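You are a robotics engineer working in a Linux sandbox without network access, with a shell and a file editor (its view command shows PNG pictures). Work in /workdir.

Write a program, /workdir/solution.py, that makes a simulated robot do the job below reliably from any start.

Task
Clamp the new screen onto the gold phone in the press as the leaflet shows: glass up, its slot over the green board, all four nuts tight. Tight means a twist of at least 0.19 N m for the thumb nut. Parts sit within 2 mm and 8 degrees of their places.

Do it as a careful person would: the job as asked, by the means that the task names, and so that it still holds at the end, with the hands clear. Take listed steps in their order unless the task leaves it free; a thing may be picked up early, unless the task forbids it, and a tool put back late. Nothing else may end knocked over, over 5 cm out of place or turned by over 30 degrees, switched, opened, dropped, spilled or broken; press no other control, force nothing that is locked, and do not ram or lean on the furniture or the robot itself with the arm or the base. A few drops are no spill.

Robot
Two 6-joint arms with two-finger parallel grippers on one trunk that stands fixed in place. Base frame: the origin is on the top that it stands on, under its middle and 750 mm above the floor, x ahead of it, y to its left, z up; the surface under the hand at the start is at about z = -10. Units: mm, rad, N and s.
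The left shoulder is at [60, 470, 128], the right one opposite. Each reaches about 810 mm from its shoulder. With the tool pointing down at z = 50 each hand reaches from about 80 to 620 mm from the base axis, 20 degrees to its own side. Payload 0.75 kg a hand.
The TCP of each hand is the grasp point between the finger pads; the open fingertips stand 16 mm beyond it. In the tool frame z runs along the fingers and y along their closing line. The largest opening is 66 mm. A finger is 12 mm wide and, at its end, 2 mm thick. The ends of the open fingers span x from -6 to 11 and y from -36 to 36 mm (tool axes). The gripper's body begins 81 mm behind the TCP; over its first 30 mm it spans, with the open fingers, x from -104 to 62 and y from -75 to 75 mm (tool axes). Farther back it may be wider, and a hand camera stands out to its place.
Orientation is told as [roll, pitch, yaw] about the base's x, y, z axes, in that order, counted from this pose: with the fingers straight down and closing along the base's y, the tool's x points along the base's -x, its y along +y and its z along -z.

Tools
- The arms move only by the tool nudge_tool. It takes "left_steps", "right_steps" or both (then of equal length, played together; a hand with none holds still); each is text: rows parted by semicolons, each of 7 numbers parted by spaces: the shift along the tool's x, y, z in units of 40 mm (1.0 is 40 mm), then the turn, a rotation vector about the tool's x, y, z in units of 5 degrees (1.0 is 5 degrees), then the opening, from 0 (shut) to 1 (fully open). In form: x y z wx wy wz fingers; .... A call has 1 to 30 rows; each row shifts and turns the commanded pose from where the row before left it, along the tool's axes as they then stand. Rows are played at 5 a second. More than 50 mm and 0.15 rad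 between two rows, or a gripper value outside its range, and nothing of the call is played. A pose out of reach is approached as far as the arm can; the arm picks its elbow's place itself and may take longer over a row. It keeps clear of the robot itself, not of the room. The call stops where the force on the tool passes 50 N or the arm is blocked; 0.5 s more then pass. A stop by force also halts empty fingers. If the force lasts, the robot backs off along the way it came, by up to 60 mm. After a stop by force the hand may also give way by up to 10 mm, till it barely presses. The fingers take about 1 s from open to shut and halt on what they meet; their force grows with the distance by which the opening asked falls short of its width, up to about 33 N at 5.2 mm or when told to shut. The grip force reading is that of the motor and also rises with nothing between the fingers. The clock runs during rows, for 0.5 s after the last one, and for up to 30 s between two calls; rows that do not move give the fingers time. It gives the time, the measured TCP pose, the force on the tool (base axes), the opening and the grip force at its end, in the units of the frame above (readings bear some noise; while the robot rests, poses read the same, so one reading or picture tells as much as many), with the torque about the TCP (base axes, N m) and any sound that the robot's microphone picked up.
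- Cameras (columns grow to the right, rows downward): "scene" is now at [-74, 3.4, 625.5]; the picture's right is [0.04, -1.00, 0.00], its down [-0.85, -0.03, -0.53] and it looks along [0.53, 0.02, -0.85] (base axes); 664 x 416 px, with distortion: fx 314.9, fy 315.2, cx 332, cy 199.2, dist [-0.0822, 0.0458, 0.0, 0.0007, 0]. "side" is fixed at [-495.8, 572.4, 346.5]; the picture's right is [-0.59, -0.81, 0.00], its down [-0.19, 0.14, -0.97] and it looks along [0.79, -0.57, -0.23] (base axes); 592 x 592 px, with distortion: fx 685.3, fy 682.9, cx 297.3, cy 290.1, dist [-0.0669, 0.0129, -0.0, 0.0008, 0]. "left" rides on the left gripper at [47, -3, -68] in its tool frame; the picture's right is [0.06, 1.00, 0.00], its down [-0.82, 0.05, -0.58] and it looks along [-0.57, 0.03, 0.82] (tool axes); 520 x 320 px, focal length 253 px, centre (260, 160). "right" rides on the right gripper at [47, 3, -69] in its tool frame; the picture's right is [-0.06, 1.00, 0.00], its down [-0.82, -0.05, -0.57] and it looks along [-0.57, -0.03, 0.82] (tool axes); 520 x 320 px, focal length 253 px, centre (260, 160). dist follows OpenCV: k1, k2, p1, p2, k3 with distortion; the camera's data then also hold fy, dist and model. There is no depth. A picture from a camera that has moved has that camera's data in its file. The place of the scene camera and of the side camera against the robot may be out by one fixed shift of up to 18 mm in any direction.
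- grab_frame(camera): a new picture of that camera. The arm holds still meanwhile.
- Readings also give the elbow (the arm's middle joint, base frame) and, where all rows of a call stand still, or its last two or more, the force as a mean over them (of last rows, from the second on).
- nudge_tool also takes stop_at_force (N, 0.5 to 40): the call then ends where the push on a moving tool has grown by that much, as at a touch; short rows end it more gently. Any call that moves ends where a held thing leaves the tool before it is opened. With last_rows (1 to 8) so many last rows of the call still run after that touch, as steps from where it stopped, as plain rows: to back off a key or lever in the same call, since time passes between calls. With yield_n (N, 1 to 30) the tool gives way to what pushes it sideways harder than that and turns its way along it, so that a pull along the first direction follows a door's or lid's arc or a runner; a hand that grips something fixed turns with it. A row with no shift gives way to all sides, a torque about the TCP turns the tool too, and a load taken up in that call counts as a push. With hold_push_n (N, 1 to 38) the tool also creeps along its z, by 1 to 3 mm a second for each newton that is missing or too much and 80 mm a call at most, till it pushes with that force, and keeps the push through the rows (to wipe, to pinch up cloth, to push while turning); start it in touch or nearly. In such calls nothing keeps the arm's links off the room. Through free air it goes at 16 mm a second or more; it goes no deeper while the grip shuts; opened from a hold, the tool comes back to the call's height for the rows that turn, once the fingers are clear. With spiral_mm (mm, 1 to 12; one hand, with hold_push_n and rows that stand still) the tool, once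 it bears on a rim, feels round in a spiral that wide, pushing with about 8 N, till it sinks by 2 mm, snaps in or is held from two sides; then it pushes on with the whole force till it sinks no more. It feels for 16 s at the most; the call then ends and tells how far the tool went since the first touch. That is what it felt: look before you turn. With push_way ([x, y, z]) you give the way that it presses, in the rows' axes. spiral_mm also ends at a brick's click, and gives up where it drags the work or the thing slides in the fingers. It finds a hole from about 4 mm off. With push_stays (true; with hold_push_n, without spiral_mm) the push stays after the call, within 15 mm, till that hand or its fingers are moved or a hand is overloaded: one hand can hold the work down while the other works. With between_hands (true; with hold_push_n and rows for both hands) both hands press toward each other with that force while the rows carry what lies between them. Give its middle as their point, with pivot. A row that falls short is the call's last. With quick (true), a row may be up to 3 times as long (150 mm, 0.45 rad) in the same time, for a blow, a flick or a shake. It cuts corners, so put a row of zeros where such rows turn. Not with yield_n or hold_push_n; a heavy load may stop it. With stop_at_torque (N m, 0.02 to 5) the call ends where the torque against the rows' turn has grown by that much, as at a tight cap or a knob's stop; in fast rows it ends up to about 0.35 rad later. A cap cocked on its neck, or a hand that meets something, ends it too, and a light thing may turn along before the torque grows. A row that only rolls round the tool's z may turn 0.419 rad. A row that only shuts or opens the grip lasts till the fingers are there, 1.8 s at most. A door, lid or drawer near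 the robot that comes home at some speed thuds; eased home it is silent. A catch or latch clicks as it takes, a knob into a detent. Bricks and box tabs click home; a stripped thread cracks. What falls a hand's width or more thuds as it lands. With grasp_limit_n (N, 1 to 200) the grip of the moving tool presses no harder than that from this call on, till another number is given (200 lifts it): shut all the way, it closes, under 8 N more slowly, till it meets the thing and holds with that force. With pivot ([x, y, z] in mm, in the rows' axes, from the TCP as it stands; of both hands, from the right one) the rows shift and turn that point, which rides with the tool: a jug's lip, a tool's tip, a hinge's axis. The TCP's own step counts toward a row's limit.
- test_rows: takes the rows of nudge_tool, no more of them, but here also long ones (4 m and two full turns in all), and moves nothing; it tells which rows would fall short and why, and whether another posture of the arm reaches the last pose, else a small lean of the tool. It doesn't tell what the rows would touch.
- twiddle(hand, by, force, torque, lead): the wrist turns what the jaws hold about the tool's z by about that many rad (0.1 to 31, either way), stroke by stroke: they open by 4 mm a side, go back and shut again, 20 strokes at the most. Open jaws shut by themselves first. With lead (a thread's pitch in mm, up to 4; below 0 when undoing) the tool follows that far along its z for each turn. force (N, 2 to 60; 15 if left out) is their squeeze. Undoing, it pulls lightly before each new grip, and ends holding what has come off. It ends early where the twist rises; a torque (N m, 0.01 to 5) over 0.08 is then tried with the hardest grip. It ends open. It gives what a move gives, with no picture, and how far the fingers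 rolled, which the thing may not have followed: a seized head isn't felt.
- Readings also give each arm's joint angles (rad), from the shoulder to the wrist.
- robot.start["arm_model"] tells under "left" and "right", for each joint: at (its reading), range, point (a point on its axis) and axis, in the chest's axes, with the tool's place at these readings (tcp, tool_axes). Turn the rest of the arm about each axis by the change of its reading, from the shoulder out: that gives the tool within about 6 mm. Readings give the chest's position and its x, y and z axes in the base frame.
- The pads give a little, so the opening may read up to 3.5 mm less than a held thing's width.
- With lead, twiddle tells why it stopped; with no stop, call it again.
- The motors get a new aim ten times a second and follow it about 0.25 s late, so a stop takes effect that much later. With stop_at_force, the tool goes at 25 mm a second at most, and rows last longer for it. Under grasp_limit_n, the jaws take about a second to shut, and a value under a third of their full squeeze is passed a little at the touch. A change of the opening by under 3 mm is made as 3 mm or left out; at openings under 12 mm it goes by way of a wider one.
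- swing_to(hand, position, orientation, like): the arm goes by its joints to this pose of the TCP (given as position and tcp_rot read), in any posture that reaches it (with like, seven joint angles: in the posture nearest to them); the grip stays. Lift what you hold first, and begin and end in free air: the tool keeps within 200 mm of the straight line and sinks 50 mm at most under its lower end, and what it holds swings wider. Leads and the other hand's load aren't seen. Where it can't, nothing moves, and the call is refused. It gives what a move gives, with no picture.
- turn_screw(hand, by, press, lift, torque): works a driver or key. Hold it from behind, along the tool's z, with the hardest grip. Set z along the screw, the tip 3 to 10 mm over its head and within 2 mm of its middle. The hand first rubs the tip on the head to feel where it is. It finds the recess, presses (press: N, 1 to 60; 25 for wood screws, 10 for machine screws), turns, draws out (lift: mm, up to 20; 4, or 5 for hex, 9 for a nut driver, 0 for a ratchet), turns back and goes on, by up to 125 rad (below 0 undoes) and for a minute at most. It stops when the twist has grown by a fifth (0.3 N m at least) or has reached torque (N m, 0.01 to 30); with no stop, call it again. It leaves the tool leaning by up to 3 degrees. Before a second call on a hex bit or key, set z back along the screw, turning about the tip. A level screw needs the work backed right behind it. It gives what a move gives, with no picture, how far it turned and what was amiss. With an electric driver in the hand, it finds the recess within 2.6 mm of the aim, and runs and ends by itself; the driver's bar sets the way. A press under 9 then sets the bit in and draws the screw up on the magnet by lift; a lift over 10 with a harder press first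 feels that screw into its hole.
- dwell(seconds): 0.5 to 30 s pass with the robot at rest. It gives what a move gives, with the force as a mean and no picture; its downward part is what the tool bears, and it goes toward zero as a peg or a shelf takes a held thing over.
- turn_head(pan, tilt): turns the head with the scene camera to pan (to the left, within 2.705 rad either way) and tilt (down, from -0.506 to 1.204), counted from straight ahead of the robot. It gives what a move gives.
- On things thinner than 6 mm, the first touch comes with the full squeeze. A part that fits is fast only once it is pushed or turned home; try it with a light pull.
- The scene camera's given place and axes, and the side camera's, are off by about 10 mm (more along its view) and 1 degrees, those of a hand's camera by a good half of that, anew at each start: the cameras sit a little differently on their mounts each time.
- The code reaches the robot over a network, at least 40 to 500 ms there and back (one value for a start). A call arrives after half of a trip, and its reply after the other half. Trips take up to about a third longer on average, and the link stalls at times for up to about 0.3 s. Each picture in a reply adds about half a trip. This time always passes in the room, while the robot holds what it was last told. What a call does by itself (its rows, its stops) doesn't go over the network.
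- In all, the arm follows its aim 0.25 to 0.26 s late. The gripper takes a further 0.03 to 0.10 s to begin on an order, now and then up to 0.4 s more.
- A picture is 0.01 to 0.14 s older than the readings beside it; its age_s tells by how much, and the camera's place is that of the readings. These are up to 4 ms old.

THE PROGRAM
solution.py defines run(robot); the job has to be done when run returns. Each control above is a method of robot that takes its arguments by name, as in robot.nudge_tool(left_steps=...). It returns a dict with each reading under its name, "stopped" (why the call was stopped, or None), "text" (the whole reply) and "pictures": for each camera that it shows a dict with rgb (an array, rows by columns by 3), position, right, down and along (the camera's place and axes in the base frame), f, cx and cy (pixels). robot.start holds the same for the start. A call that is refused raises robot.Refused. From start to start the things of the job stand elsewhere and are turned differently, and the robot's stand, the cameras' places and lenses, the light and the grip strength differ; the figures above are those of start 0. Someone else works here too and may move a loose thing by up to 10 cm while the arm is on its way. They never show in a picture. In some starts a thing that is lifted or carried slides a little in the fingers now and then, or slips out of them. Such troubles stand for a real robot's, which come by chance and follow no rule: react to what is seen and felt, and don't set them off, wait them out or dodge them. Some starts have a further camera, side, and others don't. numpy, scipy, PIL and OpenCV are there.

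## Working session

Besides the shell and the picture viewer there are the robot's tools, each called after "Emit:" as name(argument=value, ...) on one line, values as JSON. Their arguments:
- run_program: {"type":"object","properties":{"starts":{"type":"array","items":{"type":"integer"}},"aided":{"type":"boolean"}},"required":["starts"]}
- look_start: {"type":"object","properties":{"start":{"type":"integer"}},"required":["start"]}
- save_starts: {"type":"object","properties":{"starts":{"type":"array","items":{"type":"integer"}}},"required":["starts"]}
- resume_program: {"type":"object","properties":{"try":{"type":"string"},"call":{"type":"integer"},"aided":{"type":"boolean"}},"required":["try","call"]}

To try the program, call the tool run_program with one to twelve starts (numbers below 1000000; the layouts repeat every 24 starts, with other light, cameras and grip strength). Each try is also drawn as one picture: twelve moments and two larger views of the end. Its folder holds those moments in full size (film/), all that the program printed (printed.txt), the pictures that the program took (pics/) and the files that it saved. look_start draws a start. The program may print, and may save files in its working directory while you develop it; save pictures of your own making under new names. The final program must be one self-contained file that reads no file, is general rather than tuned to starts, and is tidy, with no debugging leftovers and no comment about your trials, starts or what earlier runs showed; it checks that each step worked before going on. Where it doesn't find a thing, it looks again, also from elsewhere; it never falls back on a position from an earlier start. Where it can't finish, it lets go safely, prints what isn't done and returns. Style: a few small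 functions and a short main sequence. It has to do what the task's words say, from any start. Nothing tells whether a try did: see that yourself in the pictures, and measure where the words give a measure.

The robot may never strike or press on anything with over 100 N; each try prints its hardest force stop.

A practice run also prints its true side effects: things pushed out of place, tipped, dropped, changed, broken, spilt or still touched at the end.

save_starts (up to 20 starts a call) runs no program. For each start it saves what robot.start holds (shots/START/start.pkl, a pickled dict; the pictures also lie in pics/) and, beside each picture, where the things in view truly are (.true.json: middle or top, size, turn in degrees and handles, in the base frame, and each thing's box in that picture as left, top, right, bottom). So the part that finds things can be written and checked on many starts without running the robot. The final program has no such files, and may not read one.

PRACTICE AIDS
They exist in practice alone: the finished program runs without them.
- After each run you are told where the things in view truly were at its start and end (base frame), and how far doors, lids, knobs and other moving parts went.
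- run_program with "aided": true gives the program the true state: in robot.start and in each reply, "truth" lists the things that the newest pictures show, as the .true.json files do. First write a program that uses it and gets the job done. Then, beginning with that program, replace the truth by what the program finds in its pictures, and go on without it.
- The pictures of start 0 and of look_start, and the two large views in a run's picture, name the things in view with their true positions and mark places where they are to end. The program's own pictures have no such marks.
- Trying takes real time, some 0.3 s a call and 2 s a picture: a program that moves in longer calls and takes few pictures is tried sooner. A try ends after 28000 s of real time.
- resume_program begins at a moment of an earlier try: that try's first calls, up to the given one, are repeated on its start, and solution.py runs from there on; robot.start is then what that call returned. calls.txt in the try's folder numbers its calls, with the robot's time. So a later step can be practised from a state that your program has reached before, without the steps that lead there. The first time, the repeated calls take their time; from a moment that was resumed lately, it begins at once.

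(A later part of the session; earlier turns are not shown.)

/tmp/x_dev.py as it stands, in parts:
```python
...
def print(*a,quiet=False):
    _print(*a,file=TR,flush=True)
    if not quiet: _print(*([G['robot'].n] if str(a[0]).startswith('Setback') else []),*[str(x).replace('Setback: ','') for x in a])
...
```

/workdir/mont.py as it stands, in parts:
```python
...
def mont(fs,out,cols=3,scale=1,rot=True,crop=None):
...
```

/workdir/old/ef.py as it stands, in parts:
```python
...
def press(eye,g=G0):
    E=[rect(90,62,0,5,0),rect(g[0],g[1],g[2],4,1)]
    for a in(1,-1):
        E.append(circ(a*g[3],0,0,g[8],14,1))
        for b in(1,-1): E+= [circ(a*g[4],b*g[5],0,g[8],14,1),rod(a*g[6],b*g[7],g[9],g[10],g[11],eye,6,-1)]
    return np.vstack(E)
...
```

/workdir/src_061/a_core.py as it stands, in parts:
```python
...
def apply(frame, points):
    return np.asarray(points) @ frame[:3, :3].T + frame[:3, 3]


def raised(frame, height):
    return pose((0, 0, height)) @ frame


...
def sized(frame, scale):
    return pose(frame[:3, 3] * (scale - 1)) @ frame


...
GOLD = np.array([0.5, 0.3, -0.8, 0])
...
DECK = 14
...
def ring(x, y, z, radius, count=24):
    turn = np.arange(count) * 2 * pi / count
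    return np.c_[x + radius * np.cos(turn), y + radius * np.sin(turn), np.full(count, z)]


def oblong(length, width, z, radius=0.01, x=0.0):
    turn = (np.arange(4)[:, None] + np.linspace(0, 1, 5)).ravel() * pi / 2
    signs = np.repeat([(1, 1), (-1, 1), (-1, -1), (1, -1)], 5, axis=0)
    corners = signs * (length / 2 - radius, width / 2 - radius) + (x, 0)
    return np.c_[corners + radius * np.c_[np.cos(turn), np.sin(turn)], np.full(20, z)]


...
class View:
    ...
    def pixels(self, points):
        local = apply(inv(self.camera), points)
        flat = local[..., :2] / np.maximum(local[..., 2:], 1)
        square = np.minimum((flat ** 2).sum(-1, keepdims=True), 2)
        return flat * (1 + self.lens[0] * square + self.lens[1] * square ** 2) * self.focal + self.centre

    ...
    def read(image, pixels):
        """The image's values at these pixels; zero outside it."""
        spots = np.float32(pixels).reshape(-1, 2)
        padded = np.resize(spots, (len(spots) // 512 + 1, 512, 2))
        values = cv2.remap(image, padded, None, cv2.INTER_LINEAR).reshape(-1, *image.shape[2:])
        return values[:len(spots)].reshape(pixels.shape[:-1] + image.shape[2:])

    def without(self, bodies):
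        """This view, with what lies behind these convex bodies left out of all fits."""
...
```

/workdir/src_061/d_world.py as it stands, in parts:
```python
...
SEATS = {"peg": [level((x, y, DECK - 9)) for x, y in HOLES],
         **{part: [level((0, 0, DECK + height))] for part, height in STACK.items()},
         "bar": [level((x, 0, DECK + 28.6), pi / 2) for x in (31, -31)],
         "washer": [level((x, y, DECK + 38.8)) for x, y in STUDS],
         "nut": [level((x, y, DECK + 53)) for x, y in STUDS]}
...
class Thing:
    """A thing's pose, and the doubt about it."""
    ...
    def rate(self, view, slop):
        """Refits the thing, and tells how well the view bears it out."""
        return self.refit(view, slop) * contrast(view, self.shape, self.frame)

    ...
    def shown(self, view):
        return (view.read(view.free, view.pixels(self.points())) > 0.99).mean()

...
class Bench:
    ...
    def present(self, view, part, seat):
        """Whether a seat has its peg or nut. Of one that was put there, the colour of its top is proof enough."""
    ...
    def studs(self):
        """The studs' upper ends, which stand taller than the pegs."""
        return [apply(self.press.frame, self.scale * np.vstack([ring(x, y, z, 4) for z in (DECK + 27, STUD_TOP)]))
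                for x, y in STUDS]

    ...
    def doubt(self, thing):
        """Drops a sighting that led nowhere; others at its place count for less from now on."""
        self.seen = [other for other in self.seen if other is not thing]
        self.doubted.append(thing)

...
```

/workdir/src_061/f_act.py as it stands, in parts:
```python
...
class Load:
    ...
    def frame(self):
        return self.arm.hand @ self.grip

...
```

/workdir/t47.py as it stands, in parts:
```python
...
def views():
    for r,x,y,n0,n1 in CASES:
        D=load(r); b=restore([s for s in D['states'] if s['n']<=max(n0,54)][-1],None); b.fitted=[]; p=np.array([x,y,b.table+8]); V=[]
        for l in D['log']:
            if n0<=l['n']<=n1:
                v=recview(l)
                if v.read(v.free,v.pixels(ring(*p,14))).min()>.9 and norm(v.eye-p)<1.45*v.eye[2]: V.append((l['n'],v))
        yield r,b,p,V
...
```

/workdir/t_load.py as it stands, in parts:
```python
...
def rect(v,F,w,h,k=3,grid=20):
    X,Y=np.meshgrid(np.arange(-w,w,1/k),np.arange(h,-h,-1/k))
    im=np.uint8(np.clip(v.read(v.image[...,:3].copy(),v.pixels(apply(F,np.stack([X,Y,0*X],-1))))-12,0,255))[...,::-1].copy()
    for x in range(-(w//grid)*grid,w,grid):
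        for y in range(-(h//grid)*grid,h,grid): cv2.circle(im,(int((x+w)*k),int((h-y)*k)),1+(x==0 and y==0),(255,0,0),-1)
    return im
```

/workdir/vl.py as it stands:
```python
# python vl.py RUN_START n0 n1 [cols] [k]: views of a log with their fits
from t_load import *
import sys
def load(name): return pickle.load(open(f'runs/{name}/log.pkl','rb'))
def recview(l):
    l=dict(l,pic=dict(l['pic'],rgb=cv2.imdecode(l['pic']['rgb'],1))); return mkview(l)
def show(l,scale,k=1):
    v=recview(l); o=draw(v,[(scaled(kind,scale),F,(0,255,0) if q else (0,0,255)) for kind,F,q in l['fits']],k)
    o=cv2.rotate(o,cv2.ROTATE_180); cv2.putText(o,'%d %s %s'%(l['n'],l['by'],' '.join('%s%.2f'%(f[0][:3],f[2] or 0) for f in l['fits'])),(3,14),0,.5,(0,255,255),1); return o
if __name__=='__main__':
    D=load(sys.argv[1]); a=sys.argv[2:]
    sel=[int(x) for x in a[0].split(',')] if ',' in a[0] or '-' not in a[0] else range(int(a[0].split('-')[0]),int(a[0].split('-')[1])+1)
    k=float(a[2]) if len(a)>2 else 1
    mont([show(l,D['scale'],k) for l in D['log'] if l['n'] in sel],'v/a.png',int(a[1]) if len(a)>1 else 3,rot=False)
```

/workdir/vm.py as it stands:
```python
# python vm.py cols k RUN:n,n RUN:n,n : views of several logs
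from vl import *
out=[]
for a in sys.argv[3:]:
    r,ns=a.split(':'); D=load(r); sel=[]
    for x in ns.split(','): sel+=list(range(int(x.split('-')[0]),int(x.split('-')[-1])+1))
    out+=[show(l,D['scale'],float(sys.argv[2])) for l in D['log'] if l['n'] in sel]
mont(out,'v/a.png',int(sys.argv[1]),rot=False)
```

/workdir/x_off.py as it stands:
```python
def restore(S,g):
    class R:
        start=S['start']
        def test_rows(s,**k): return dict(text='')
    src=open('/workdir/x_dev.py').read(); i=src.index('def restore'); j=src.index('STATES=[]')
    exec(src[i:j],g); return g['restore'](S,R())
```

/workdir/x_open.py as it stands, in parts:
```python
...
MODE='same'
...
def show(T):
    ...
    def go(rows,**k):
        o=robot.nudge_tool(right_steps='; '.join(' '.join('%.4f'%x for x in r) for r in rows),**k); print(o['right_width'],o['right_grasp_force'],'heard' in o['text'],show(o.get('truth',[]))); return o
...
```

Emit:
run_program(starts=[123,127,128,136,139,143], aided=true)

```text
start 123: the program ran to its end; ended at 2068 s after 1212 calls; force stops 0; side effects: none; picture: runs/066_start123/film.png
truly, at the start (base frame, mm): press base middle [229.0, 64.0, 30.0], turned 1.0 degrees; brass peg middle [393.0, 203.0, 12.0], turned 178.0 degrees; brass peg middle [238.0, 329.0, 12.0], turned 163.0 degrees; brass peg middle [342.0, 203.0, 12.0], turned -86.0 degrees; brass peg middle [408.0, 243.0, 12.0], turned 33.0 degrees; brass peg middle [449.0, 234.0, 12.0], turned 170.0 degrees; brass peg middle [396.0, -215.0, 12.0], turned -163.0 degrees; gold phone middle [128.0, -81.0, -1.0], turned 50.0 degrees; new screen middle [268.0, -210.0, 7.0], turned 25.0 degrees; blue rubber pad middle [161.0, -328.0, -2.0], turned -170.0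 degrees; pressure plate middle [448.0, -315.0, 0.0], turned 41.0 degrees; red clamp bar middle [304.0, -66.0, 0.0], turned -92.0 degrees; red clamp bar middle [452.0, -101.0, 0.0], turned -3.0 degrees; yellow washer middle [408.0, 342.0, -2.0], turned 131.0 degrees; yellow washer middle [229.0, 373.0, -2.0], turned -78.0 degrees; yellow washer middle [306.0, 290.0, -2.0], turned 50.0 degrees
truly, at the end (base frame, mm): press base middle [231.0, 68.0, 30.0], turned 1.0 degrees; brass peg middle [164.0, 66.0, 16.0], turned 171.0 degrees; brass peg middle [280.0, 33.0, 16.0], turned 130.0 degrees; brass peg middle [182.0, 102.0, 16.0], turned -38.0 degrees; brass peg middle [299.0, 98.0, 14.0], turned 2.0 degrees; brass peg middle [183.0, 32.0, 16.0], turned 159.0 degrees; brass peg middle [274.0, 101.0, 14.0], turned 80.0 degrees; gold phone middle [128.0, -81.0, -1.0], turned 50.0 degrees; new screen middle [268.0, -210.0, 7.0], turned 25.0 degrees; blue rubber pad middle [161.0, -328.0, -2.0], turned -170.0 degrees; pressure plate middle [448.0, -315.0, 0.0], turned 41.0 degrees; red clamp bar middle [304.0, -66.0, 0.0], turned -92.0 degrees; red clamp bar middle [245.0, 71.0, 16.0], turned -91.0 degrees; yellow washer middle [408.0, 342.0, -2.0], turned 131.0 degrees; yellow washer middle [229.0, 373.0, -2.0], turned -78.0 degrees; yellow washer middle [306.0, 290.0, -2.0], turned 50.0 degrees
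EJECT 563 6 -> 5  swivel<new<clamp<run [(46, 23, 22, 89)]
EJECT 805 5 -> 4  grip<new<clamp<run [(67, 3, 26, 17), (46, 23, 22, 89)]
end: fitted 6 call 1212 t 1676 cpu 76

start 127: the program ran to its end; ended at 1998 s after 1241 calls; force stops 0; side effects: none; picture: runs/066_start127/film.png
truly, at the start (base frame, mm): press base middle [275.0, -86.0, 37.0], turned -98.0 degrees; brass peg middle [132.0, -196.0, 18.0], turned 50.0 degrees; brass peg middle [169.0, 45.0, 18.0], turned 120.0 degrees; brass peg middle [357.0, 94.0, 18.0], turned -45.0 degrees; brass peg middle [400.0, 111.0, 18.0], turned 163.0 degrees; brass peg middle [142.0, 114.0, 18.0], turned 112.0 degrees; brass peg middle [354.0, -223.0, 18.0], turned 138.0 degrees; gold phone middle [40.0, -139.0, 4.0], turned -83.0 degrees; new screen middle [206.0, -330.0, 12.0], turned 6.0 degrees; blue rubber pad middle [248.0, -496.0, 3.0], turned 109.0 degrees; pressure plate middle [516.0, -495.0, 5.0], turned -145.0 degrees; red clamp bar middle [381.0, -95.0, 5.0], turned -6.0 degrees; red clamp bar middle [408.0, -281.0, 5.0], turned -1.0 degrees; yellow washer middle [219.0, -232.0, 3.0], turned 89.0 degrees; yellow washer middle [92.0, 190.0, 3.0], turned 60.0 degrees; yellow washer middle [289.0, 221.0, 3.0], turned -103.0 degrees
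truly, at the end (base frame, mm): press base middle [275.0, -86.0, 37.0], turned -98.0 degrees; brass peg middle [285.0, -15.0, 22.0], turned 17.0 degrees; brass peg middle [327.0, -147.0, 20.0], turned -154.0 degrees; brass peg middle [319.0, -40.0, 22.0], turned -81.0 degrees; brass peg middle [231.0, -132.0, 22.0], turned 160.0 degrees; brass peg middle [245.0, -29.0, 22.0], turned 26.0 degrees; brass peg middle [230.0, -255.0, 6.0], turned -115.0 degrees; gold phone middle [40.0, -139.0, 4.0], turned -83.0 degrees; new screen middle [206.0, -330.0, 12.0], turned 6.0 degrees; blue rubber pad middle [248.0, -496.0, 3.0], turned 109.0 degrees; pressure plate middle [516.0, -495.0, 5.0], turned -145.0 degrees; red clamp bar middle [381.0, -95.0, 5.0], turned -6.0 degrees; red clamp bar middle [305.0, -117.0, 21.0], turned -8.0 degrees; yellow washer middle [204.0, -256.0, 3.0], turned 73.0 degrees; yellow washer middle [92.0, 190.0, 3.0], turned 60.0 degrees; yellow washer middle [289.0, 221.0, 3.0], turned -103.0 degrees
EJECT 920 6 -> 4  grip<new<<lambda><rec [(49, 40, 20, 90), (151, -14, 6, 90)]
   !! stopped 1048  row 2 (right hand): the held thing left the tool; the commanded pose is now the
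end: fitted 6 call 1241 t 1686 cpu 75

start 128: the program ran to its end; ended at 580 s after 396 calls; force stops 0; side effects: none; picture: runs/066_start128/film.png
truly, at the start (base frame, mm): press base middle [288.0, -22.0, 31.0], turned -91.0 degrees; brass peg middle [474.0, 194.0, 14.0], turned 121.0 degrees; brass peg middle [404.0, -67.0, 14.0], turned 38.0 degrees; brass peg middle [180.0, -59.0, 14.0], turned 40.0 degrees; brass peg middle [148.0, 68.0, 14.0], turned -78.0 degrees; brass peg middle [351.0, 161.0, 14.0], turned -115.0 degrees; brass peg middle [355.0, 103.0, 14.0], turned -170.0 degrees; gold phone middle [350.0, -178.0, 1.0], turned -13.0 degrees; new screen middle [224.0, -317.0, 9.0], turned 36.0 degrees; blue rubber pad middle [259.0, -457.0, 0.0], turned 161.0 degrees; pressure plate middle [485.0, -408.0, 1.0], turned -52.0 degrees; red clamp bar middle [417.0, 8.0, 1.0], turned -135.0 degrees; red clamp bar middle [84.0, -138.0, 1.0], turned 151.0 degrees; yellow washer middle [338.0, -253.0, 0.0], turned -33.0 degrees; yellow washer middle [359.0, 317.0, 0.0], turned -115.0 degrees; yellow washer middle [445.0, 153.0, 0.0], turned 160.0 degrees
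truly, at the end (base frame, mm): press base middle [288.0, -21.0, 31.0], turned -91.0 degrees; brass peg middle [253.0, -68.0, 17.0], turned -59.0 degrees; brass peg middle [287.0, -85.0, 17.0], turned 53.0 degrees; brass peg middle [321.0, -68.0, 17.0], turned 9.0 degrees; brass peg middle [322.0, 26.0, 17.0], turned -64.0 degrees; brass peg middle [289.0, 43.0, 17.0], turned -132.0 degrees; brass peg middle [254.0, 27.0, 17.0], turned 115.0 degrees; gold phone middle [350.0, -178.0, 1.0], turned -13.0 degrees; new screen middle [224.0, -317.0, 9.0], turned 36.0 degrees; blue rubber pad middle [259.0, -457.0, 0.0], turned 161.0 degrees; pressure plate middle [485.0, -408.0, 1.0], turned -52.0 degrees; red clamp bar middle [417.0, 8.0, 1.0], turned -135.0 degrees; red clamp bar middle [66.0, -122.0, 1.0], turned 137.0 degrees; yellow washer middle [338.0, -253.0, 0.0], turned -33.0 degrees; yellow washer middle [359.0, 317.0, 0.0], turned -115.0 degrees; yellow washer middle [445.0, 153.0, 0.0], turned 160.0 degrees
   !! stopped 392  row 6 (right hand): the held thing left the tool; the commanded pose is now the
Stopping, since the right arm was stopped: stopped in row 6 (right hand): the held thing left the tool; the commanded pose is now the measured one.
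Not done: a phone is not in its place; a screen is not in its place; a pad is not in its place; a plate is not in its place; a bar is not in its place; a washer is not in its place; a nut is not in its place; the nuts are not all tight.
end: fitted 6 call 396 t 461 cpu 61

start 136: the program ran to its end; ended at 2260 s after 1029 calls; force stops 0; side effects: none; picture: runs/066_start136/film.png
truly, at the start (base frame, mm): press base middle [227.0, -18.0, 29.0], turned -92.0 degrees; brass peg middle [141.0, 118.0, 12.0], turned 76.0 degrees; brass peg middle [47.0, 64.0, 12.0], turned 180.0 degrees; brass peg middle [389.0, 101.0, 12.0], turned 104.0 degrees; brass peg middle [485.0, 237.0, 12.0], turned 74.0 degrees; brass peg middle [293.0, 154.0, 12.0], turned -161.0 degrees; brass peg middle [368.0, -13.0, 12.0], turned -136.0 degrees; gold phone middle [219.0, -173.0, -1.0], turned -1.0 degrees; new screen middle [210.0, -259.0, 7.0], turned -10.0 degrees; blue rubber pad middle [247.0, -511.0, -2.0], turned -83.0 degrees; pressure plate middle [413.0, -366.0, -1.0], turned -121.0 degrees; red clamp bar middle [319.0, -301.0, -1.0], turned 146.0 degrees; red clamp bar middle [78.0, -171.0, -1.0], turned -133.0 degrees; yellow washer middle [136.0, 39.0, -2.0], turned -148.0 degrees; yellow washer middle [335.0, 300.0, -2.0], turned -67.0 degrees; yellow washer middle [463.0, 317.0, -2.0], turned -32.0 degrees
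truly, at the end (base frame, mm): press base middle [227.0, -18.0, 29.0], turned -92.0 degrees; brass peg middle [229.0, 47.0, 16.0], turned 103.0 degrees; brass peg middle [260.0, -66.0, 16.0], turned 158.0 degrees; brass peg middle [195.0, 30.0, 16.0], turned 38.0 degrees; brass peg middle [192.0, -64.0, 16.0], turned -160.0 degrees; brass peg middle [263.0, 29.0, 16.0], turned 168.0 degrees; brass peg middle [226.0, -83.0, 16.0], turned -138.0 degrees; gold phone middle [219.0, -173.0, -1.0], turned -1.0 degrees; new screen middle [210.0, -259.0, 7.0], turned -10.0 degrees; blue rubber pad middle [247.0, -511.0, -2.0], turned -83.0 degrees; pressure plate middle [413.0, -366.0, -1.0], turned -121.0 degrees; red clamp bar middle [319.0, -301.0, -1.0], turned 146.0 degrees; red clamp bar middle [228.0, -16.0, 16.0], turned 179.0 degrees; yellow washer middle [136.0, 39.0, -2.0], turned -148.0 degrees; yellow washer middle [335.0, 300.0, -2.0], turned -67.0 degrees; yellow washer middle [463.0, 317.0, -2.0], turned -32.0 degrees
330 the peg has turned in the fingers.
   346 toppled peg [343. -37.] q0.74 right -0.15 [4. 0. 0.] cost 2.9 RELAY [326.6  21.6]
419 the fingers do not get round the peg.
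434 the fingers do not get round the peg.
449 the fingers do not get round the peg.
464 the fingers do not get round the peg.
481 the fingers do not get round the peg.
496 the fingers do not get round the peg.
512 the peg is not under the hand.
   516 toppled peg [332.  41.] q0.73 left 0.6 [4. 0. 0.] cost 9.9 RELAY [340. -35.]
end: fitted 6 call 1029 t 1751 cpu 204

start 139: the program ran to its end; ended at 2499 s after 1335 calls; force stops 0; side effects: none; picture: runs/066_start139/film.png
truly, at the start (base frame, mm): press base middle [247.0, 2.0, 24.0], turned -94.0 degrees; brass peg middle [423.0, 55.0, 8.0], turned 52.0 degrees; brass peg middle [425.0, 178.0, 8.0], turned 13.0 degrees; brass peg middle [331.0, 181.0, 8.0], turned 154.0 degrees; brass peg middle [376.0, 177.0, 8.0], turned -152.0 degrees; brass peg middle [145.0, 179.0, 8.0], turned 105.0 degrees; brass peg middle [375.0, 375.0, 8.0], turned 34.0 degrees; gold phone middle [45.0, -121.0, -5.0], turned -6.0 degrees; new screen middle [360.0, -276.0, 3.0], turned 22.0 degrees; blue rubber pad middle [554.0, -306.0, -6.0], turned 51.0 degrees; pressure plate middle [407.0, -454.0, -4.0], turned -68.0 degrees; red clamp bar middle [450.0, -49.0, -4.0], turned -175.0 degrees; red clamp bar middle [87.0, -331.0, -4.0], turned 69.0 degrees; yellow washer middle [132.0, 28.0, -6.0], turned -29.0 degrees; yellow washer middle [391.0, -30.0, -6.0], turned 137.0 degrees; yellow washer middle [423.0, 261.0, -6.0], turned -167.0 degrees
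truly, at the end (base frame, mm): press base middle [247.0, -1.0, 24.0], turned -94.0 degrees; brass peg middle [282.0, -20.0, 10.0], turned 174.0 degrees; brass peg middle [334.0, 42.0, -3.0], turned -97.0 degrees; brass peg middle [305.0, -245.0, -3.0], turned 97.0 degrees; brass peg middle [237.0, 113.0, -3.0], turned -36.0 degrees; brass peg middle [138.0, 59.0, -3.0], turned 90.0 degrees; brass peg middle [38.0, -65.0, -3.0], turned 78.0 degrees; gold phone middle [45.0, -121.0, -5.0], turned -6.0 degrees; new screen middle [360.0, -276.0, 3.0], turned 22.0 degrees; blue rubber pad middle [554.0, -306.0, -6.0], turned 51.0 degrees; pressure plate middle [407.0, -454.0, -4.0], turned -68.0 degrees; red clamp bar middle [251.0, 65.0, 10.0], turned 167.0 degrees; red clamp bar middle [87.0, -331.0, -4.0], turned 69.0 degrees; yellow washer middle [132.0, 28.0, -6.0], turned -29.0 degrees; yellow washer middle [391.0, -30.0, -6.0], turned 137.0 degrees; yellow washer middle [423.0, 261.0, -6.0], turned -167.0 degrees
EJECT 323 6 -> 0  push<new<move<clamp [(15, 32, 19, 90), (-48, 83, 6, 90), (122, 51, 6, 90)]
end: fitted 6 call 1335 t 1653 cpu 68

start 143: the program ran to its end; ended at 1023 s after 676 calls; force stops 0; side effects: none; picture: runs/066_start143/film.png
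truly, at the start (base frame, mm): press base middle [341.0, -26.0, 30.0], turned 81.0 degrees; brass peg middle [120.0, -33.0, 12.0], turned -163.0 degrees; brass peg middle [444.0, -103.0, 12.0], turned -70.0 degrees; brass peg middle [425.0, 239.0, 12.0], turned 179.0 degrees; brass peg middle [482.0, 181.0, 12.0], turned 87.0 degrees; brass peg middle [161.0, -55.0, 12.0], turned 34.0 degrees; brass peg middle [257.0, 330.0, 12.0], turned 45.0 degrees; gold phone middle [157.0, -175.0, -3.0], turned 169.0 degrees; new screen middle [201.0, -278.0, 5.0], turned -8.0 degrees; blue rubber pad middle [237.0, -444.0, -4.0], turned 137.0 degrees; pressure plate middle [421.0, -341.0, -2.0], turned -173.0 degrees; red clamp bar middle [112.0, 66.0, -2.0], turned -23.0 degrees; red clamp bar middle [368.0, -225.0, -2.0], turned -99.0 degrees; yellow washer middle [189.0, 188.0, -4.0], turned -1.0 degrees; yellow washer middle [94.0, 171.0, -4.0], turned 172.0 degrees; yellow washer middle [337.0, 115.0, -4.0], turned -76.0 degrees
truly, at the end (base frame, mm): press base middle [341.0, -26.0, 30.0], turned 81.0 degrees; brass peg middle [295.0, -73.0, 16.0], turned -56.0 degrees; brass peg middle [370.0, -83.0, 16.0], turned -53.0 degrees; brass peg middle [311.0, 31.0, 16.0], turned 100.0 degrees; brass peg middle [385.0, 19.0, 16.0], turned 23.0 degrees; brass peg middle [330.0, -97.0, 16.0], turned 28.0 degrees; brass peg middle [352.0, 44.0, 16.0], turned 33.0 degrees; gold phone middle [157.0, -175.0, -3.0], turned 169.0 degrees; new screen middle [201.0, -278.0, 5.0], turned -8.0 degrees; blue rubber pad middle [237.0, -444.0, -4.0], turned 137.0 degrees; pressure plate middle [421.0, -341.0, -2.0], turned -173.0 degrees; red clamp bar middle [151.0, 34.0, -2.0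], turned -32.0 degrees; red clamp bar middle [341.0, -25.0, 16.0], turned -9.0 degrees; yellow washer middle [189.0, 188.0, -4.0], turned -1.0 degrees; yellow washer middle [94.0, 171.0, -4.0], turned 172.0 degrees; yellow washer middle [337.0, 115.0, -4.0], turned -76.0 degrees
   !! stopped 673  row 5 (right hand): the held thing left the tool; the commanded pose is now the
Stopping, since the right arm was stopped: stopped in row 5 (right hand): the held thing left the tool; the commanded pose is now the measured one.
Not done: a phone is not in its place; a screen is not in its place; a pad is not in its place; a plate is not in its place; a bar is not in its place; a washer is not in its place; a nut is not in its place; the nuts are not all tight.
end: fitted 6 call 676 t 852 cpu 66
```

```bash
cd /workdir; cat > t109.py <<'E'
import pickle,glob,collections,numpy as np
T=collections.defaultdict(list); Y=collections.defaultdict(list)
for f in sorted(glob.glob('runs/066_*/R.pkl')):
    if '139' in f: continue
    for tag,a,b,sp in pickle.load(open(f,'rb')):
        if not(a and b) or len(a[0])!=len(b[0]): continue
        ok=a[0][:,3]<2; d=abs((b[0][:,4]-a[0][:,4]+180)%360-180); e=(b[0][:,3]>20)&ok
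        drop=max(a[1][:,2]-b[1][:,2]) if len(a[1])==len(b[1]) and len(a[1]) else -9
        key=tag if tag[:3] in('ins','twi') or tag[:4] in('tap3','tap6','tap9') else 'drop%d'%round(drop)
        T[key].append((d[ok].max() if ok.any() else 0,e.sum(),sp))
        if d[ok].max()>3: print(f[14:17],tag,'drop %.0f'%drop,' '.join('%.0f>%s'%(p[4]%30,'E' if x else '%.0f(%.0f)'%(q[4]%30,dd)) for p,q,x,dd in zip(a[0][ok],b[0][ok],e[ok],d[ok])))
for k in sorted(T): v=np.array(T[k]); print(k,len(v),'kick>3:',(v[:,0]>3).sum(),'ej',(v[:,1]>0).sum(),'speed %.1f'%np.median(v[:,2]))
E
python t109.py
```

```text
127 twist drop 0 5>5(0) 21>21(0) 16>16(0) 13>13(0) 24>24(0) 4>12(8)
127 twist drop 4 25>25(0) 20>E 26>26(0) 9>9(0) 4>4(0) 29>E
drop0 32 kick>3: 0 ej 0 speed 0.5
drop1 4 kick>3: 0 ej 0 speed 0.8
drop11 2 kick>3: 0 ej 0 speed 1.0
drop2 4 kick>3: 0 ej 0 speed 0.6
drop3 6 kick>3: 0 ej 0 speed 0.6
drop4 3 kick>3: 0 ej 0 speed 0.8
drop5 4 kick>3: 0 ej 0 speed 0.7
drop6 5 kick>3: 0 ej 0 speed 0.6
drop7 2 kick>3: 0 ej 0 speed 0.7
drop8 2 kick>3: 0 ej 0 speed 0.7
drop9 1 kick>3: 0 ej 0 speed 0.5
insert 37 kick>3: 0 ej 0 speed 0.7
tap3 10 kick>3: 0 ej 0 speed 0.8
tap6 10 kick>3: 0 ej 0 speed 0.8
tap9 10 kick>3: 0 ej 0 speed 0.8
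twist 135 kick>3: 2 ej 1 speed 1.2
```

```bash
cd /workdir; cat >> x_open.py <<'E'
    if MODE=='raise':
        z=robot.start['right_position']; o=robot.nudge_tool(right_steps='0 0 -.15 0 0 0 0;0 0 -.12 0 0 0 0;0 0 0 0 0 0 0'); print(np.subtract(o['right_position'],z),show(o['truth']))
        go([Z+[1]]*2)
E
sed -i "s/    print(robot.start\['right_width'\].*/    pass/" x_open.py; sed "s/^#CFG/MODE='raise'/" x_open.py > solution.py
```

```text
(no output)
```

Emit:
resume_program(try="061_start123", call=504, aided=true)

```text
start 123: the program ran to its end; ended at 577 s after 2 calls; force stops 0; side effects: none; picture: runs/067_start123/film.png
truly, at the start (base frame, mm): press base middle [229.0, 64.0, 30.0], turned 1.0 degrees; brass peg middle [393.0, 203.0, 12.0], turned 178.0 degrees; brass peg middle [238.0, 329.0, 12.0], turned 163.0 degrees; brass peg middle [342.0, 203.0, 12.0], turned -86.0 degrees; brass peg middle [408.0, 243.0, 12.0], turned 33.0 degrees; brass peg middle [449.0, 234.0, 12.0], turned 170.0 degrees; brass peg middle [396.0, -215.0, 12.0], turned -163.0 degrees; gold phone middle [128.0, -81.0, -1.0], turned 50.0 degrees; new screen middle [268.0, -210.0, 7.0], turned 25.0 degrees; blue rubber pad middle [161.0, -328.0, -2.0], turned -170.0 degrees; pressure plate middle [448.0, -315.0, 0.0], turned 41.0 degrees; red clamp bar middle [304.0, -66.0, 0.0], turned -92.0 degrees; red clamp bar middle [452.0, -101.0, 0.0], turned -3.0 degrees; yellow washer middle [408.0, 342.0, -2.0], turned 131.0 degrees; yellow washer middle [229.0, 373.0, -2.0], turned -78.0 degrees; yellow washer middle [306.0, 290.0, -2.0], turned 50.0 degrees
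truly, at the end (base frame, mm): press base middle [230.0, 64.0, 30.0], turned 1.0 degrees; brass peg middle [296.0, 65.0, 16.0], turned 149.0 degrees; brass peg middle [163.0, 62.0, 16.0], turned 134.0 degrees; brass peg middle [181.0, 98.0, 16.0], turned -44.0 degrees; brass peg middle [182.0, 28.0, 16.0], turned 46.0 degrees; brass peg middle [279.0, 29.0, 16.0], turned 47.0 degrees; brass peg middle [277.0, 99.0, 16.0], turned -118.0 degrees; gold phone middle [229.0, 64.0, 15.0], turned -179.0 degrees; new screen middle [230.0, 63.0, 20.0], turned -179.0 degrees; blue rubber pad middle [161.0, -328.0, -2.0], turned -170.0 degrees; pressure plate middle [448.0, -315.0, 0.0], turned 41.0 degrees; red clamp bar middle [304.0, -66.0, 0.0], turned -92.0 degrees; red clamp bar middle [452.0, -101.0, 0.0], turned -3.0 degrees; yellow washer middle [408.0, 342.0, -2.0], turned 131.0 degrees; yellow washer middle [229.0, 373.0, -2.0], turned -78.0 degrees; yellow washer middle [306.0, 290.0, -2.0], turned 50.0 degrees
[-1.3 -1.9  1.4] P[230, 64, 30]/1/0 (66 -0 21 t0 y149) (-68 -1 21 t3 y134) (-49 35 21 t0 y-41) (-49 -36 22 t4 y34) (48 -36 22 t5 y49) (48 35 21 t0 y-118) (-1 0 20 t0 y-179) (-2 -2 30 t1 y-179)
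65.9 0.1 False P[230, 64, 30]/1/0 (66 -0 21 t0 y149) (-67 -1 21 t0 y134) (-48 35 21 t0 y-44) (-49 -35 21 t0 y46) (48 -36 21 t0 y47) (48 34 21 t0 y-118) (-1 0 20 t0 y-179) (-0 -1 25 t0 y-179)
```

```bash
cd /workdir; cat >> x_open.py <<'E'
    if MODE=='raise2':
        z=robot.start['right_position']; o=robot.nudge_tool(right_steps='%.3f %.3f -.15 0 0 0 0;0 0 -.12 0 0 0 0;0 0 0 0 0 0 0'%DXY); print(np.subtract(o['right_position'],z),show(o['truth']))
        go([Z+[1]]*2)
E
sed "s/^#CFG/MODE='raise2'; DXY=(.03,-.045)/" x_open.py > solution.py
```

```text
(no output)
```

Emit:
resume_program(try="061_start123", call=504, aided=true)

```text
start 123: the program ran to its end; ended at 577 s after 2 calls; force stops 0; side effects: none; picture: runs/068_start123/film.png
truly, at the start (base frame, mm): press base middle [229.0, 64.0, 30.0], turned 1.0 degrees; brass peg middle [393.0, 203.0, 12.0], turned 178.0 degrees; brass peg middle [238.0, 329.0, 12.0], turned 163.0 degrees; brass peg middle [342.0, 203.0, 12.0], turned -86.0 degrees; brass peg middle [408.0, 243.0, 12.0], turned 33.0 degrees; brass peg middle [449.0, 234.0, 12.0], turned 170.0 degrees; brass peg middle [396.0, -215.0, 12.0], turned -163.0 degrees; gold phone middle [128.0, -81.0, -1.0], turned 50.0 degrees; new screen middle [268.0, -210.0, 7.0], turned 25.0 degrees; blue rubber pad middle [161.0, -328.0, -2.0], turned -170.0 degrees; pressure plate middle [448.0, -315.0, 0.0], turned 41.0 degrees; red clamp bar middle [304.0, -66.0, 0.0], turned -92.0 degrees; red clamp bar middle [452.0, -101.0, 0.0], turned -3.0 degrees; yellow washer middle [408.0, 342.0, -2.0], turned 131.0 degrees; yellow washer middle [229.0, 373.0, -2.0], turned -78.0 degrees; yellow washer middle [306.0, 290.0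, -2.0], turned 50.0 degrees
truly, at the end (base frame, mm): press base middle [230.0, 64.0, 30.0], turned 1.0 degrees; brass peg middle [296.0, 65.0, 16.0], turned 149.0 degrees; brass peg middle [163.0, 62.0, 16.0], turned 134.0 degrees; brass peg middle [180.0, 98.0, 16.0], turned -41.0 degrees; brass peg middle [182.0, 28.0, 16.0], turned 34.0 degrees; brass peg middle [279.0, 30.0, 16.0], turned 49.0 degrees; brass peg middle [277.0, 100.0, 16.0], turned -118.0 degrees; gold phone middle [229.0, 64.0, 15.0], turned -179.0 degrees; new screen middle [229.0, 64.0, 20.0], turned -179.0 degrees; blue rubber pad middle [161.0, -328.0, -2.0], turned -170.0 degrees; pressure plate middle [448.0, -315.0, 0.0], turned 41.0 degrees; red clamp bar middle [304.0, -66.0, 0.0], turned -92.0 degrees; red clamp bar middle [452.0, -101.0, 0.0], turned -3.0 degrees; yellow washer middle [408.0, 342.0, -2.0], turned 131.0 degrees; yellow washer middle [229.0, 373.0, -2.0], turned -78.0 degrees; yellow washer middle [306.0, 290.0, -2.0], turned 50.0 degrees
[-0.4  0.5  3.9] P[230, 64, 30]/1/0 (66 -0 21 t0 y149) (-67 -1 21 t0 y134) (-49 35 21 t0 y-41) (-49 -35 21 t0 y34) (48 -35 21 t0 y49) (48 35 21 t0 y-118) (-1 0 20 t0 y-179) (-1 0 32 t0 y-179)
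65.9 0.1 False P[230, 64, 30]/1/0 (66 -0 21 t0 y149) (-67 -1 21 t0 y134) (-49 35 21 t0 y-41) (-49 -35 21 t0 y34) (48 -35 21 t0 y49) (48 35 21 t0 y-118) (-1 0 20 t0 y-179) (-1 0 25 t0 y-179)
```

```bash
cd /workdir; grep -n "^step\|STOCK" runs/061_start123/trace.txt | sed -n 9,14p; grep -n "^step\|STOCK" runs/061_start128/trace.txt | sed -n 9,16p;  cat > t110.py <<'E'
# details of present() in find_press views.  t110.py RUN a b
from vl import *
import x_off
def go(r,a,b_,pics):
  D=load(r)
  for l in D['log']:
    if a<=l['n']<=b_ and l['by']=='find_press':
        S=[s for s in D['states'] if s['n']<=l['n']][-1]; b=x_off.restore(S,globals())
        for k,F,q in l['fits']:
            if k=='press': b.press.frame=F
        v=recview(l); out=[]
        for seat in (sized(s,b.scale) for s in SEATS['peg']):
            top=apply(b.press.frame@seat,b.scale*ring(0,0,34,3.5)); shown=v.read(v.without(b.studs()).free,v.pixels(top))>.99
            deck=apply(b.press.frame,b.scale*oblong(165,105,DECK)); gold,grey=(v.read(v.log,v.pixels(p))@GOLD for p in (top,deck))
            t=Thing('peg',b.scale,b.press.frame@seat); t.doubt[2,2]=.09; q=t.rate(v,5)
            out.append('%d:%d/%.2f/%.2f'%(b.present(v,'peg',seat),shown.sum(),np.median(gold)-np.median(grey),q))
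        print(r[-3:],l['n'],len(b.fitted),*out); pics.append(rect(v,raised(b.press.frame,30),110,80,2,200))
pics=[]
for x in sys.argv[1:]: x=x.split(':'); go(x[0],int(x[1]),int(x[2]),pics)
mont(pics[:9],'v/a.png',3,rot=False)
E
rm -f v/a.png; python t110.py 061_start123:506:663 061_start128:519:562 061_start120:1125:1141
```

```text
324:step 8 pad call 508 t 672
437:step 9 plate call 660 t 892
446:  STOCK 662 9 -> 7
612:  STOCK 961 7 -> 6
613:step 6 peg call 961 t 1330
712:  STOCK 1062 6 -> 7
345:step 7 screen call 369 t 713
413:step 7 screen call 450 t 878
477:step 8 pad call 521 t 1040
520:step 9 plate call 559 t 1098
529:  STOCK 561 9 -> 8
706:step 8 peg call 811 t 1647
763:step 8 peg call 857 t 1729
783:  STOCK 869 8 -> 9
123 512 8 0:24/0.01/0.00 1:23/0.52/0.00 1:24/0.45/0.57 1:24/0.60/0.85 0:24/-0.00/0.00 1:24/0.51/0.78
123 662 9 0:24/0.01/0.00 1:21/0.38/0.62 1:24/0.60/0.71 1:24/0.49/0.83 0:24/-0.01/-0.00 1:24/0.50/0.98
128 523 8 1:24/0.31/0.47 1:20/0.36/0.89 1:24/0.35/0.63 1:24/0.25/0.00 1:24/0.47/0.74 1:24/0.49/0.68
128 561 9 1:24/0.34/0.00 1:19/0.37/0.70 1:24/0.34/0.49 0:24/-0.27/-0.00 1:24/0.49/0.81 1:24/0.43/0.57
120 1139 6 1:24/0.54/0.78 1:24/0.54/0.53 1:24/0.53/0.63 0:22/-0.48/-0.00 1:24/0.42/0.49 0:24/-0.47/0.00
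```

View /workdir/v/a.png

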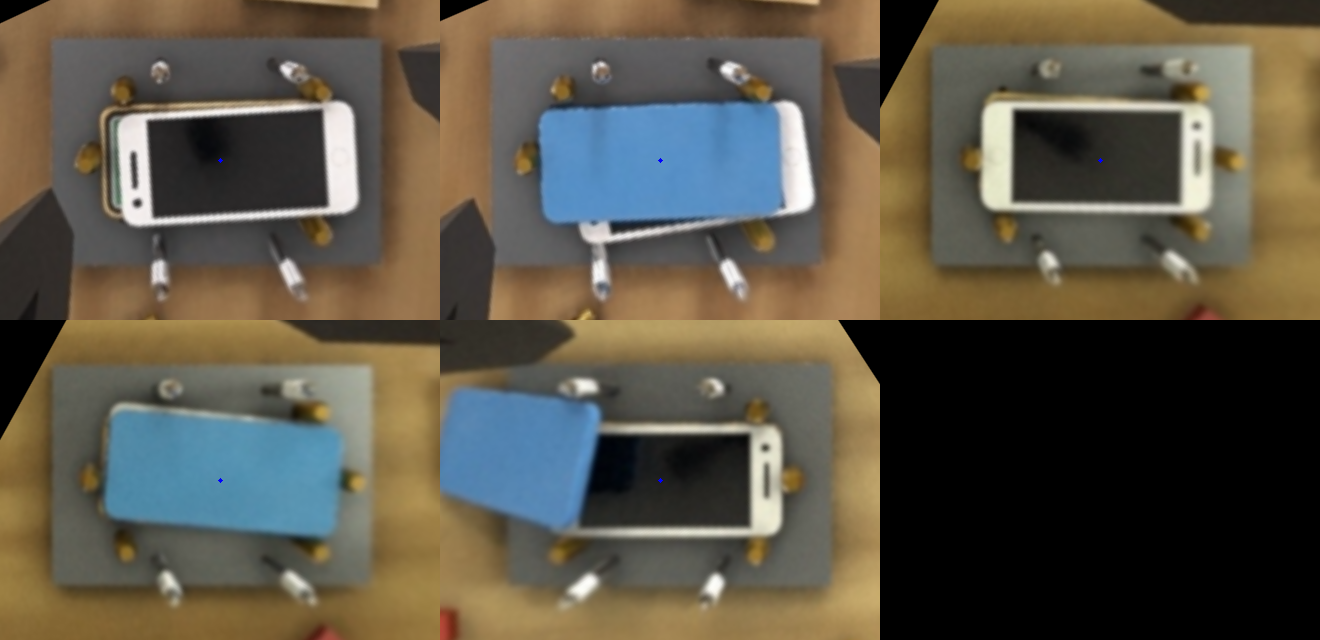

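```bash
cd /workdir; ./tt 061_start120 710 723; echo; ./tt 061_start140 366 378; echo; ./tt 066_start136 407 420; echo; ./tt 061_start125 636 649; rm -f v/a.png; python vm.py 3 1 061_start120:716-722 061_start140:371-377 066_start136:413-419 061_start125:642-648
```

```text
 710 refit press 0.94 [-0. -0. -0. -0. -0. 0.] z0.1
 710 refit peg 0.00 [0. 0. 0. 0. 0. 0.] z4.9
 710 refit peg 0.86 [-0.1 0.9 -0.1 -0. -0. 0.1] z4.9
 STOCK 710 8 -> 7
 714 peg [291. 539.] q0.70 left 0 [0. 0. 0.] cost 3.4 
 715 move z110.0 [-1. -5. -4.7 -1.5 0.8 -0.1] F [-5.7 -3.4 -2.3]
 717 grip 24.1 0.1
 718 move z45.0 [-0.8 -0.9 2.4 0. -0.6 0.1] F [ 1. -0.5 3.5]
 719 move z18.6 [ 1.4 0.3 -0.6 -0.1 0.2 0.1] F [1. 1.2 3.2]
 720 refit peg 0.62 [ 0.4 0.8 -0.8 -0. -0. 0.6] z-22.7
 721 lower z0.3 [ 0.7 0.4 -0.5 0.1 -0. 0. ] F [0.4 0. 3.8]
 722 refit peg 0.00 [ 0. 0. 0. -0. 0. -0.] z-22.7
 TROUBLE 722 pick
Setback: the fingers do not get round the peg.
 723 grip 36.0 0.0

 366 peg [415. 338.] q0.71 left 0 [0. 0. 0.] cost 3.2 
 367 move z110.0 [-1.6 -4.9 -0.1 -0.7 0.2 -0.1] F [ 8.9 -3.6 0.4]
 369 grip 23.0 0.0
 370 move z65.1 [-0.7 3. -1.6 0.3 0.1 -0.2] F [ 0.7 -0.2 3. ]
 371 move z40.1 [ 0.5 -1.1 0.9 -0. 0. 0.3] F [ 2.1 -0.1 3.2]
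 372 refit peg 0.00 [ 0. 0. 0. 0. 0. -0.] z0.5
 372 refit peg 0.56 [-14.8 6.6 21.1 0. -0.1 0.6] z21.6
 373 move z41.3 [ 0.5 -1.5 -0.4 -0.3 -0. -0.1] F [ 8.3 -4. -2.3]
 375 trim [-0.5 1.5] moved [-0. 1.7]
 376 lower z36.4 [-0.3 0.5 -0.2 0.1 0. -0.1] F [ 0.9 -0.1 4. ]
 377 refit peg 0.00 [ 0. 0. 0. 0. -0. 0.] z21.6
 TROUBLE 377 pick
Setback: the fingers do not get round the peg.
 378 grip 35.1 0.0

 407 move z210.0 [ 0.2 0.7 -2.2 0. 0.2 0.5] F [-12.1 10.7 -5.7]
survey 408 s 0.947 [229. -18.8 -4.1] [ 614. -664.] -6.3 16
 409 peg [350. 485.] q0.99 left 0 [0. 0. 0.] cost 3.6 
 410 move z110.0 [-0.9 -2.8 -0.3 -1.2 -0.2 -0.5] F [7.8 1.1 1.3]
 412 grip 23.9 0.0
 413 move z60.7 [-0.2 -0.4 0.1 -0. 0.4 0.4] F [1.1 0.2 2.7]
 414 move z35.7 [ 1.6 -1.2 0. -0.2 -0.5 -0.1] F [ 1.6 -1.1 4. ]
 415 refit peg 0.00 [ 0. 0. 0. -0. -0. 0.] z-4.4
 415 refit peg 0.71 [ 2.6 1. -18.4 -0. -0. 0.5] z-22.8
 417 trim [0.9 2.1] moved [0.6 1.6]
 418 lower z-1.5 [ 0.4 1.7 1.7 0.3 -0.1 0. ] F [0.1 0.5 7.5]
 419 refit peg 0.00 [ 0. 0. 0. -0. -0. 0.] z-22.8
 TROUBLE 419 pick
Setback: the fingers do not get round the peg.
 420 grip 35.3 0.0

 637 screen [ 226. -275.] q0.97 right 0 [0. 0. 0.] cost 7.7 
 638 move z190.0 [-0.6 -0.7 2. -1. -0.6 -0.2] F [ 6.2 -3.1 4.6]
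 640 move z110.0 [ 1.9 -2.8 -2.2 -0.6 -0.1 0. ] F [ 1.3 -0.2 2.6]
 642 grip 65.6 0.0
 643 move z45.0 [ 0.6 1.1 2. 0. -0.5 -0.3] F [0.7 0.1 3.2]
 644 move z9.5 [-0.9 0.4 -0.1 -0.1 0.4 0.3] F [-0.1 1.9 3.4]
 645 refit screen 0.85 [ 0.7 -1.3 2.1 -0.6 -0.5 -0.1] z3.1
 647 trim [ 1.8 -1.8] moved [ 1.3 -1.8]
 648 lower z-1.4 [ 2.3 0.6 6.4 0.1 -0.6 0.3] F [-3. -0.3 27.9]
 TROUBLE 648 pick
Setback: the fingers do not get round the screen.
 649 grip 66.0 1.7
```

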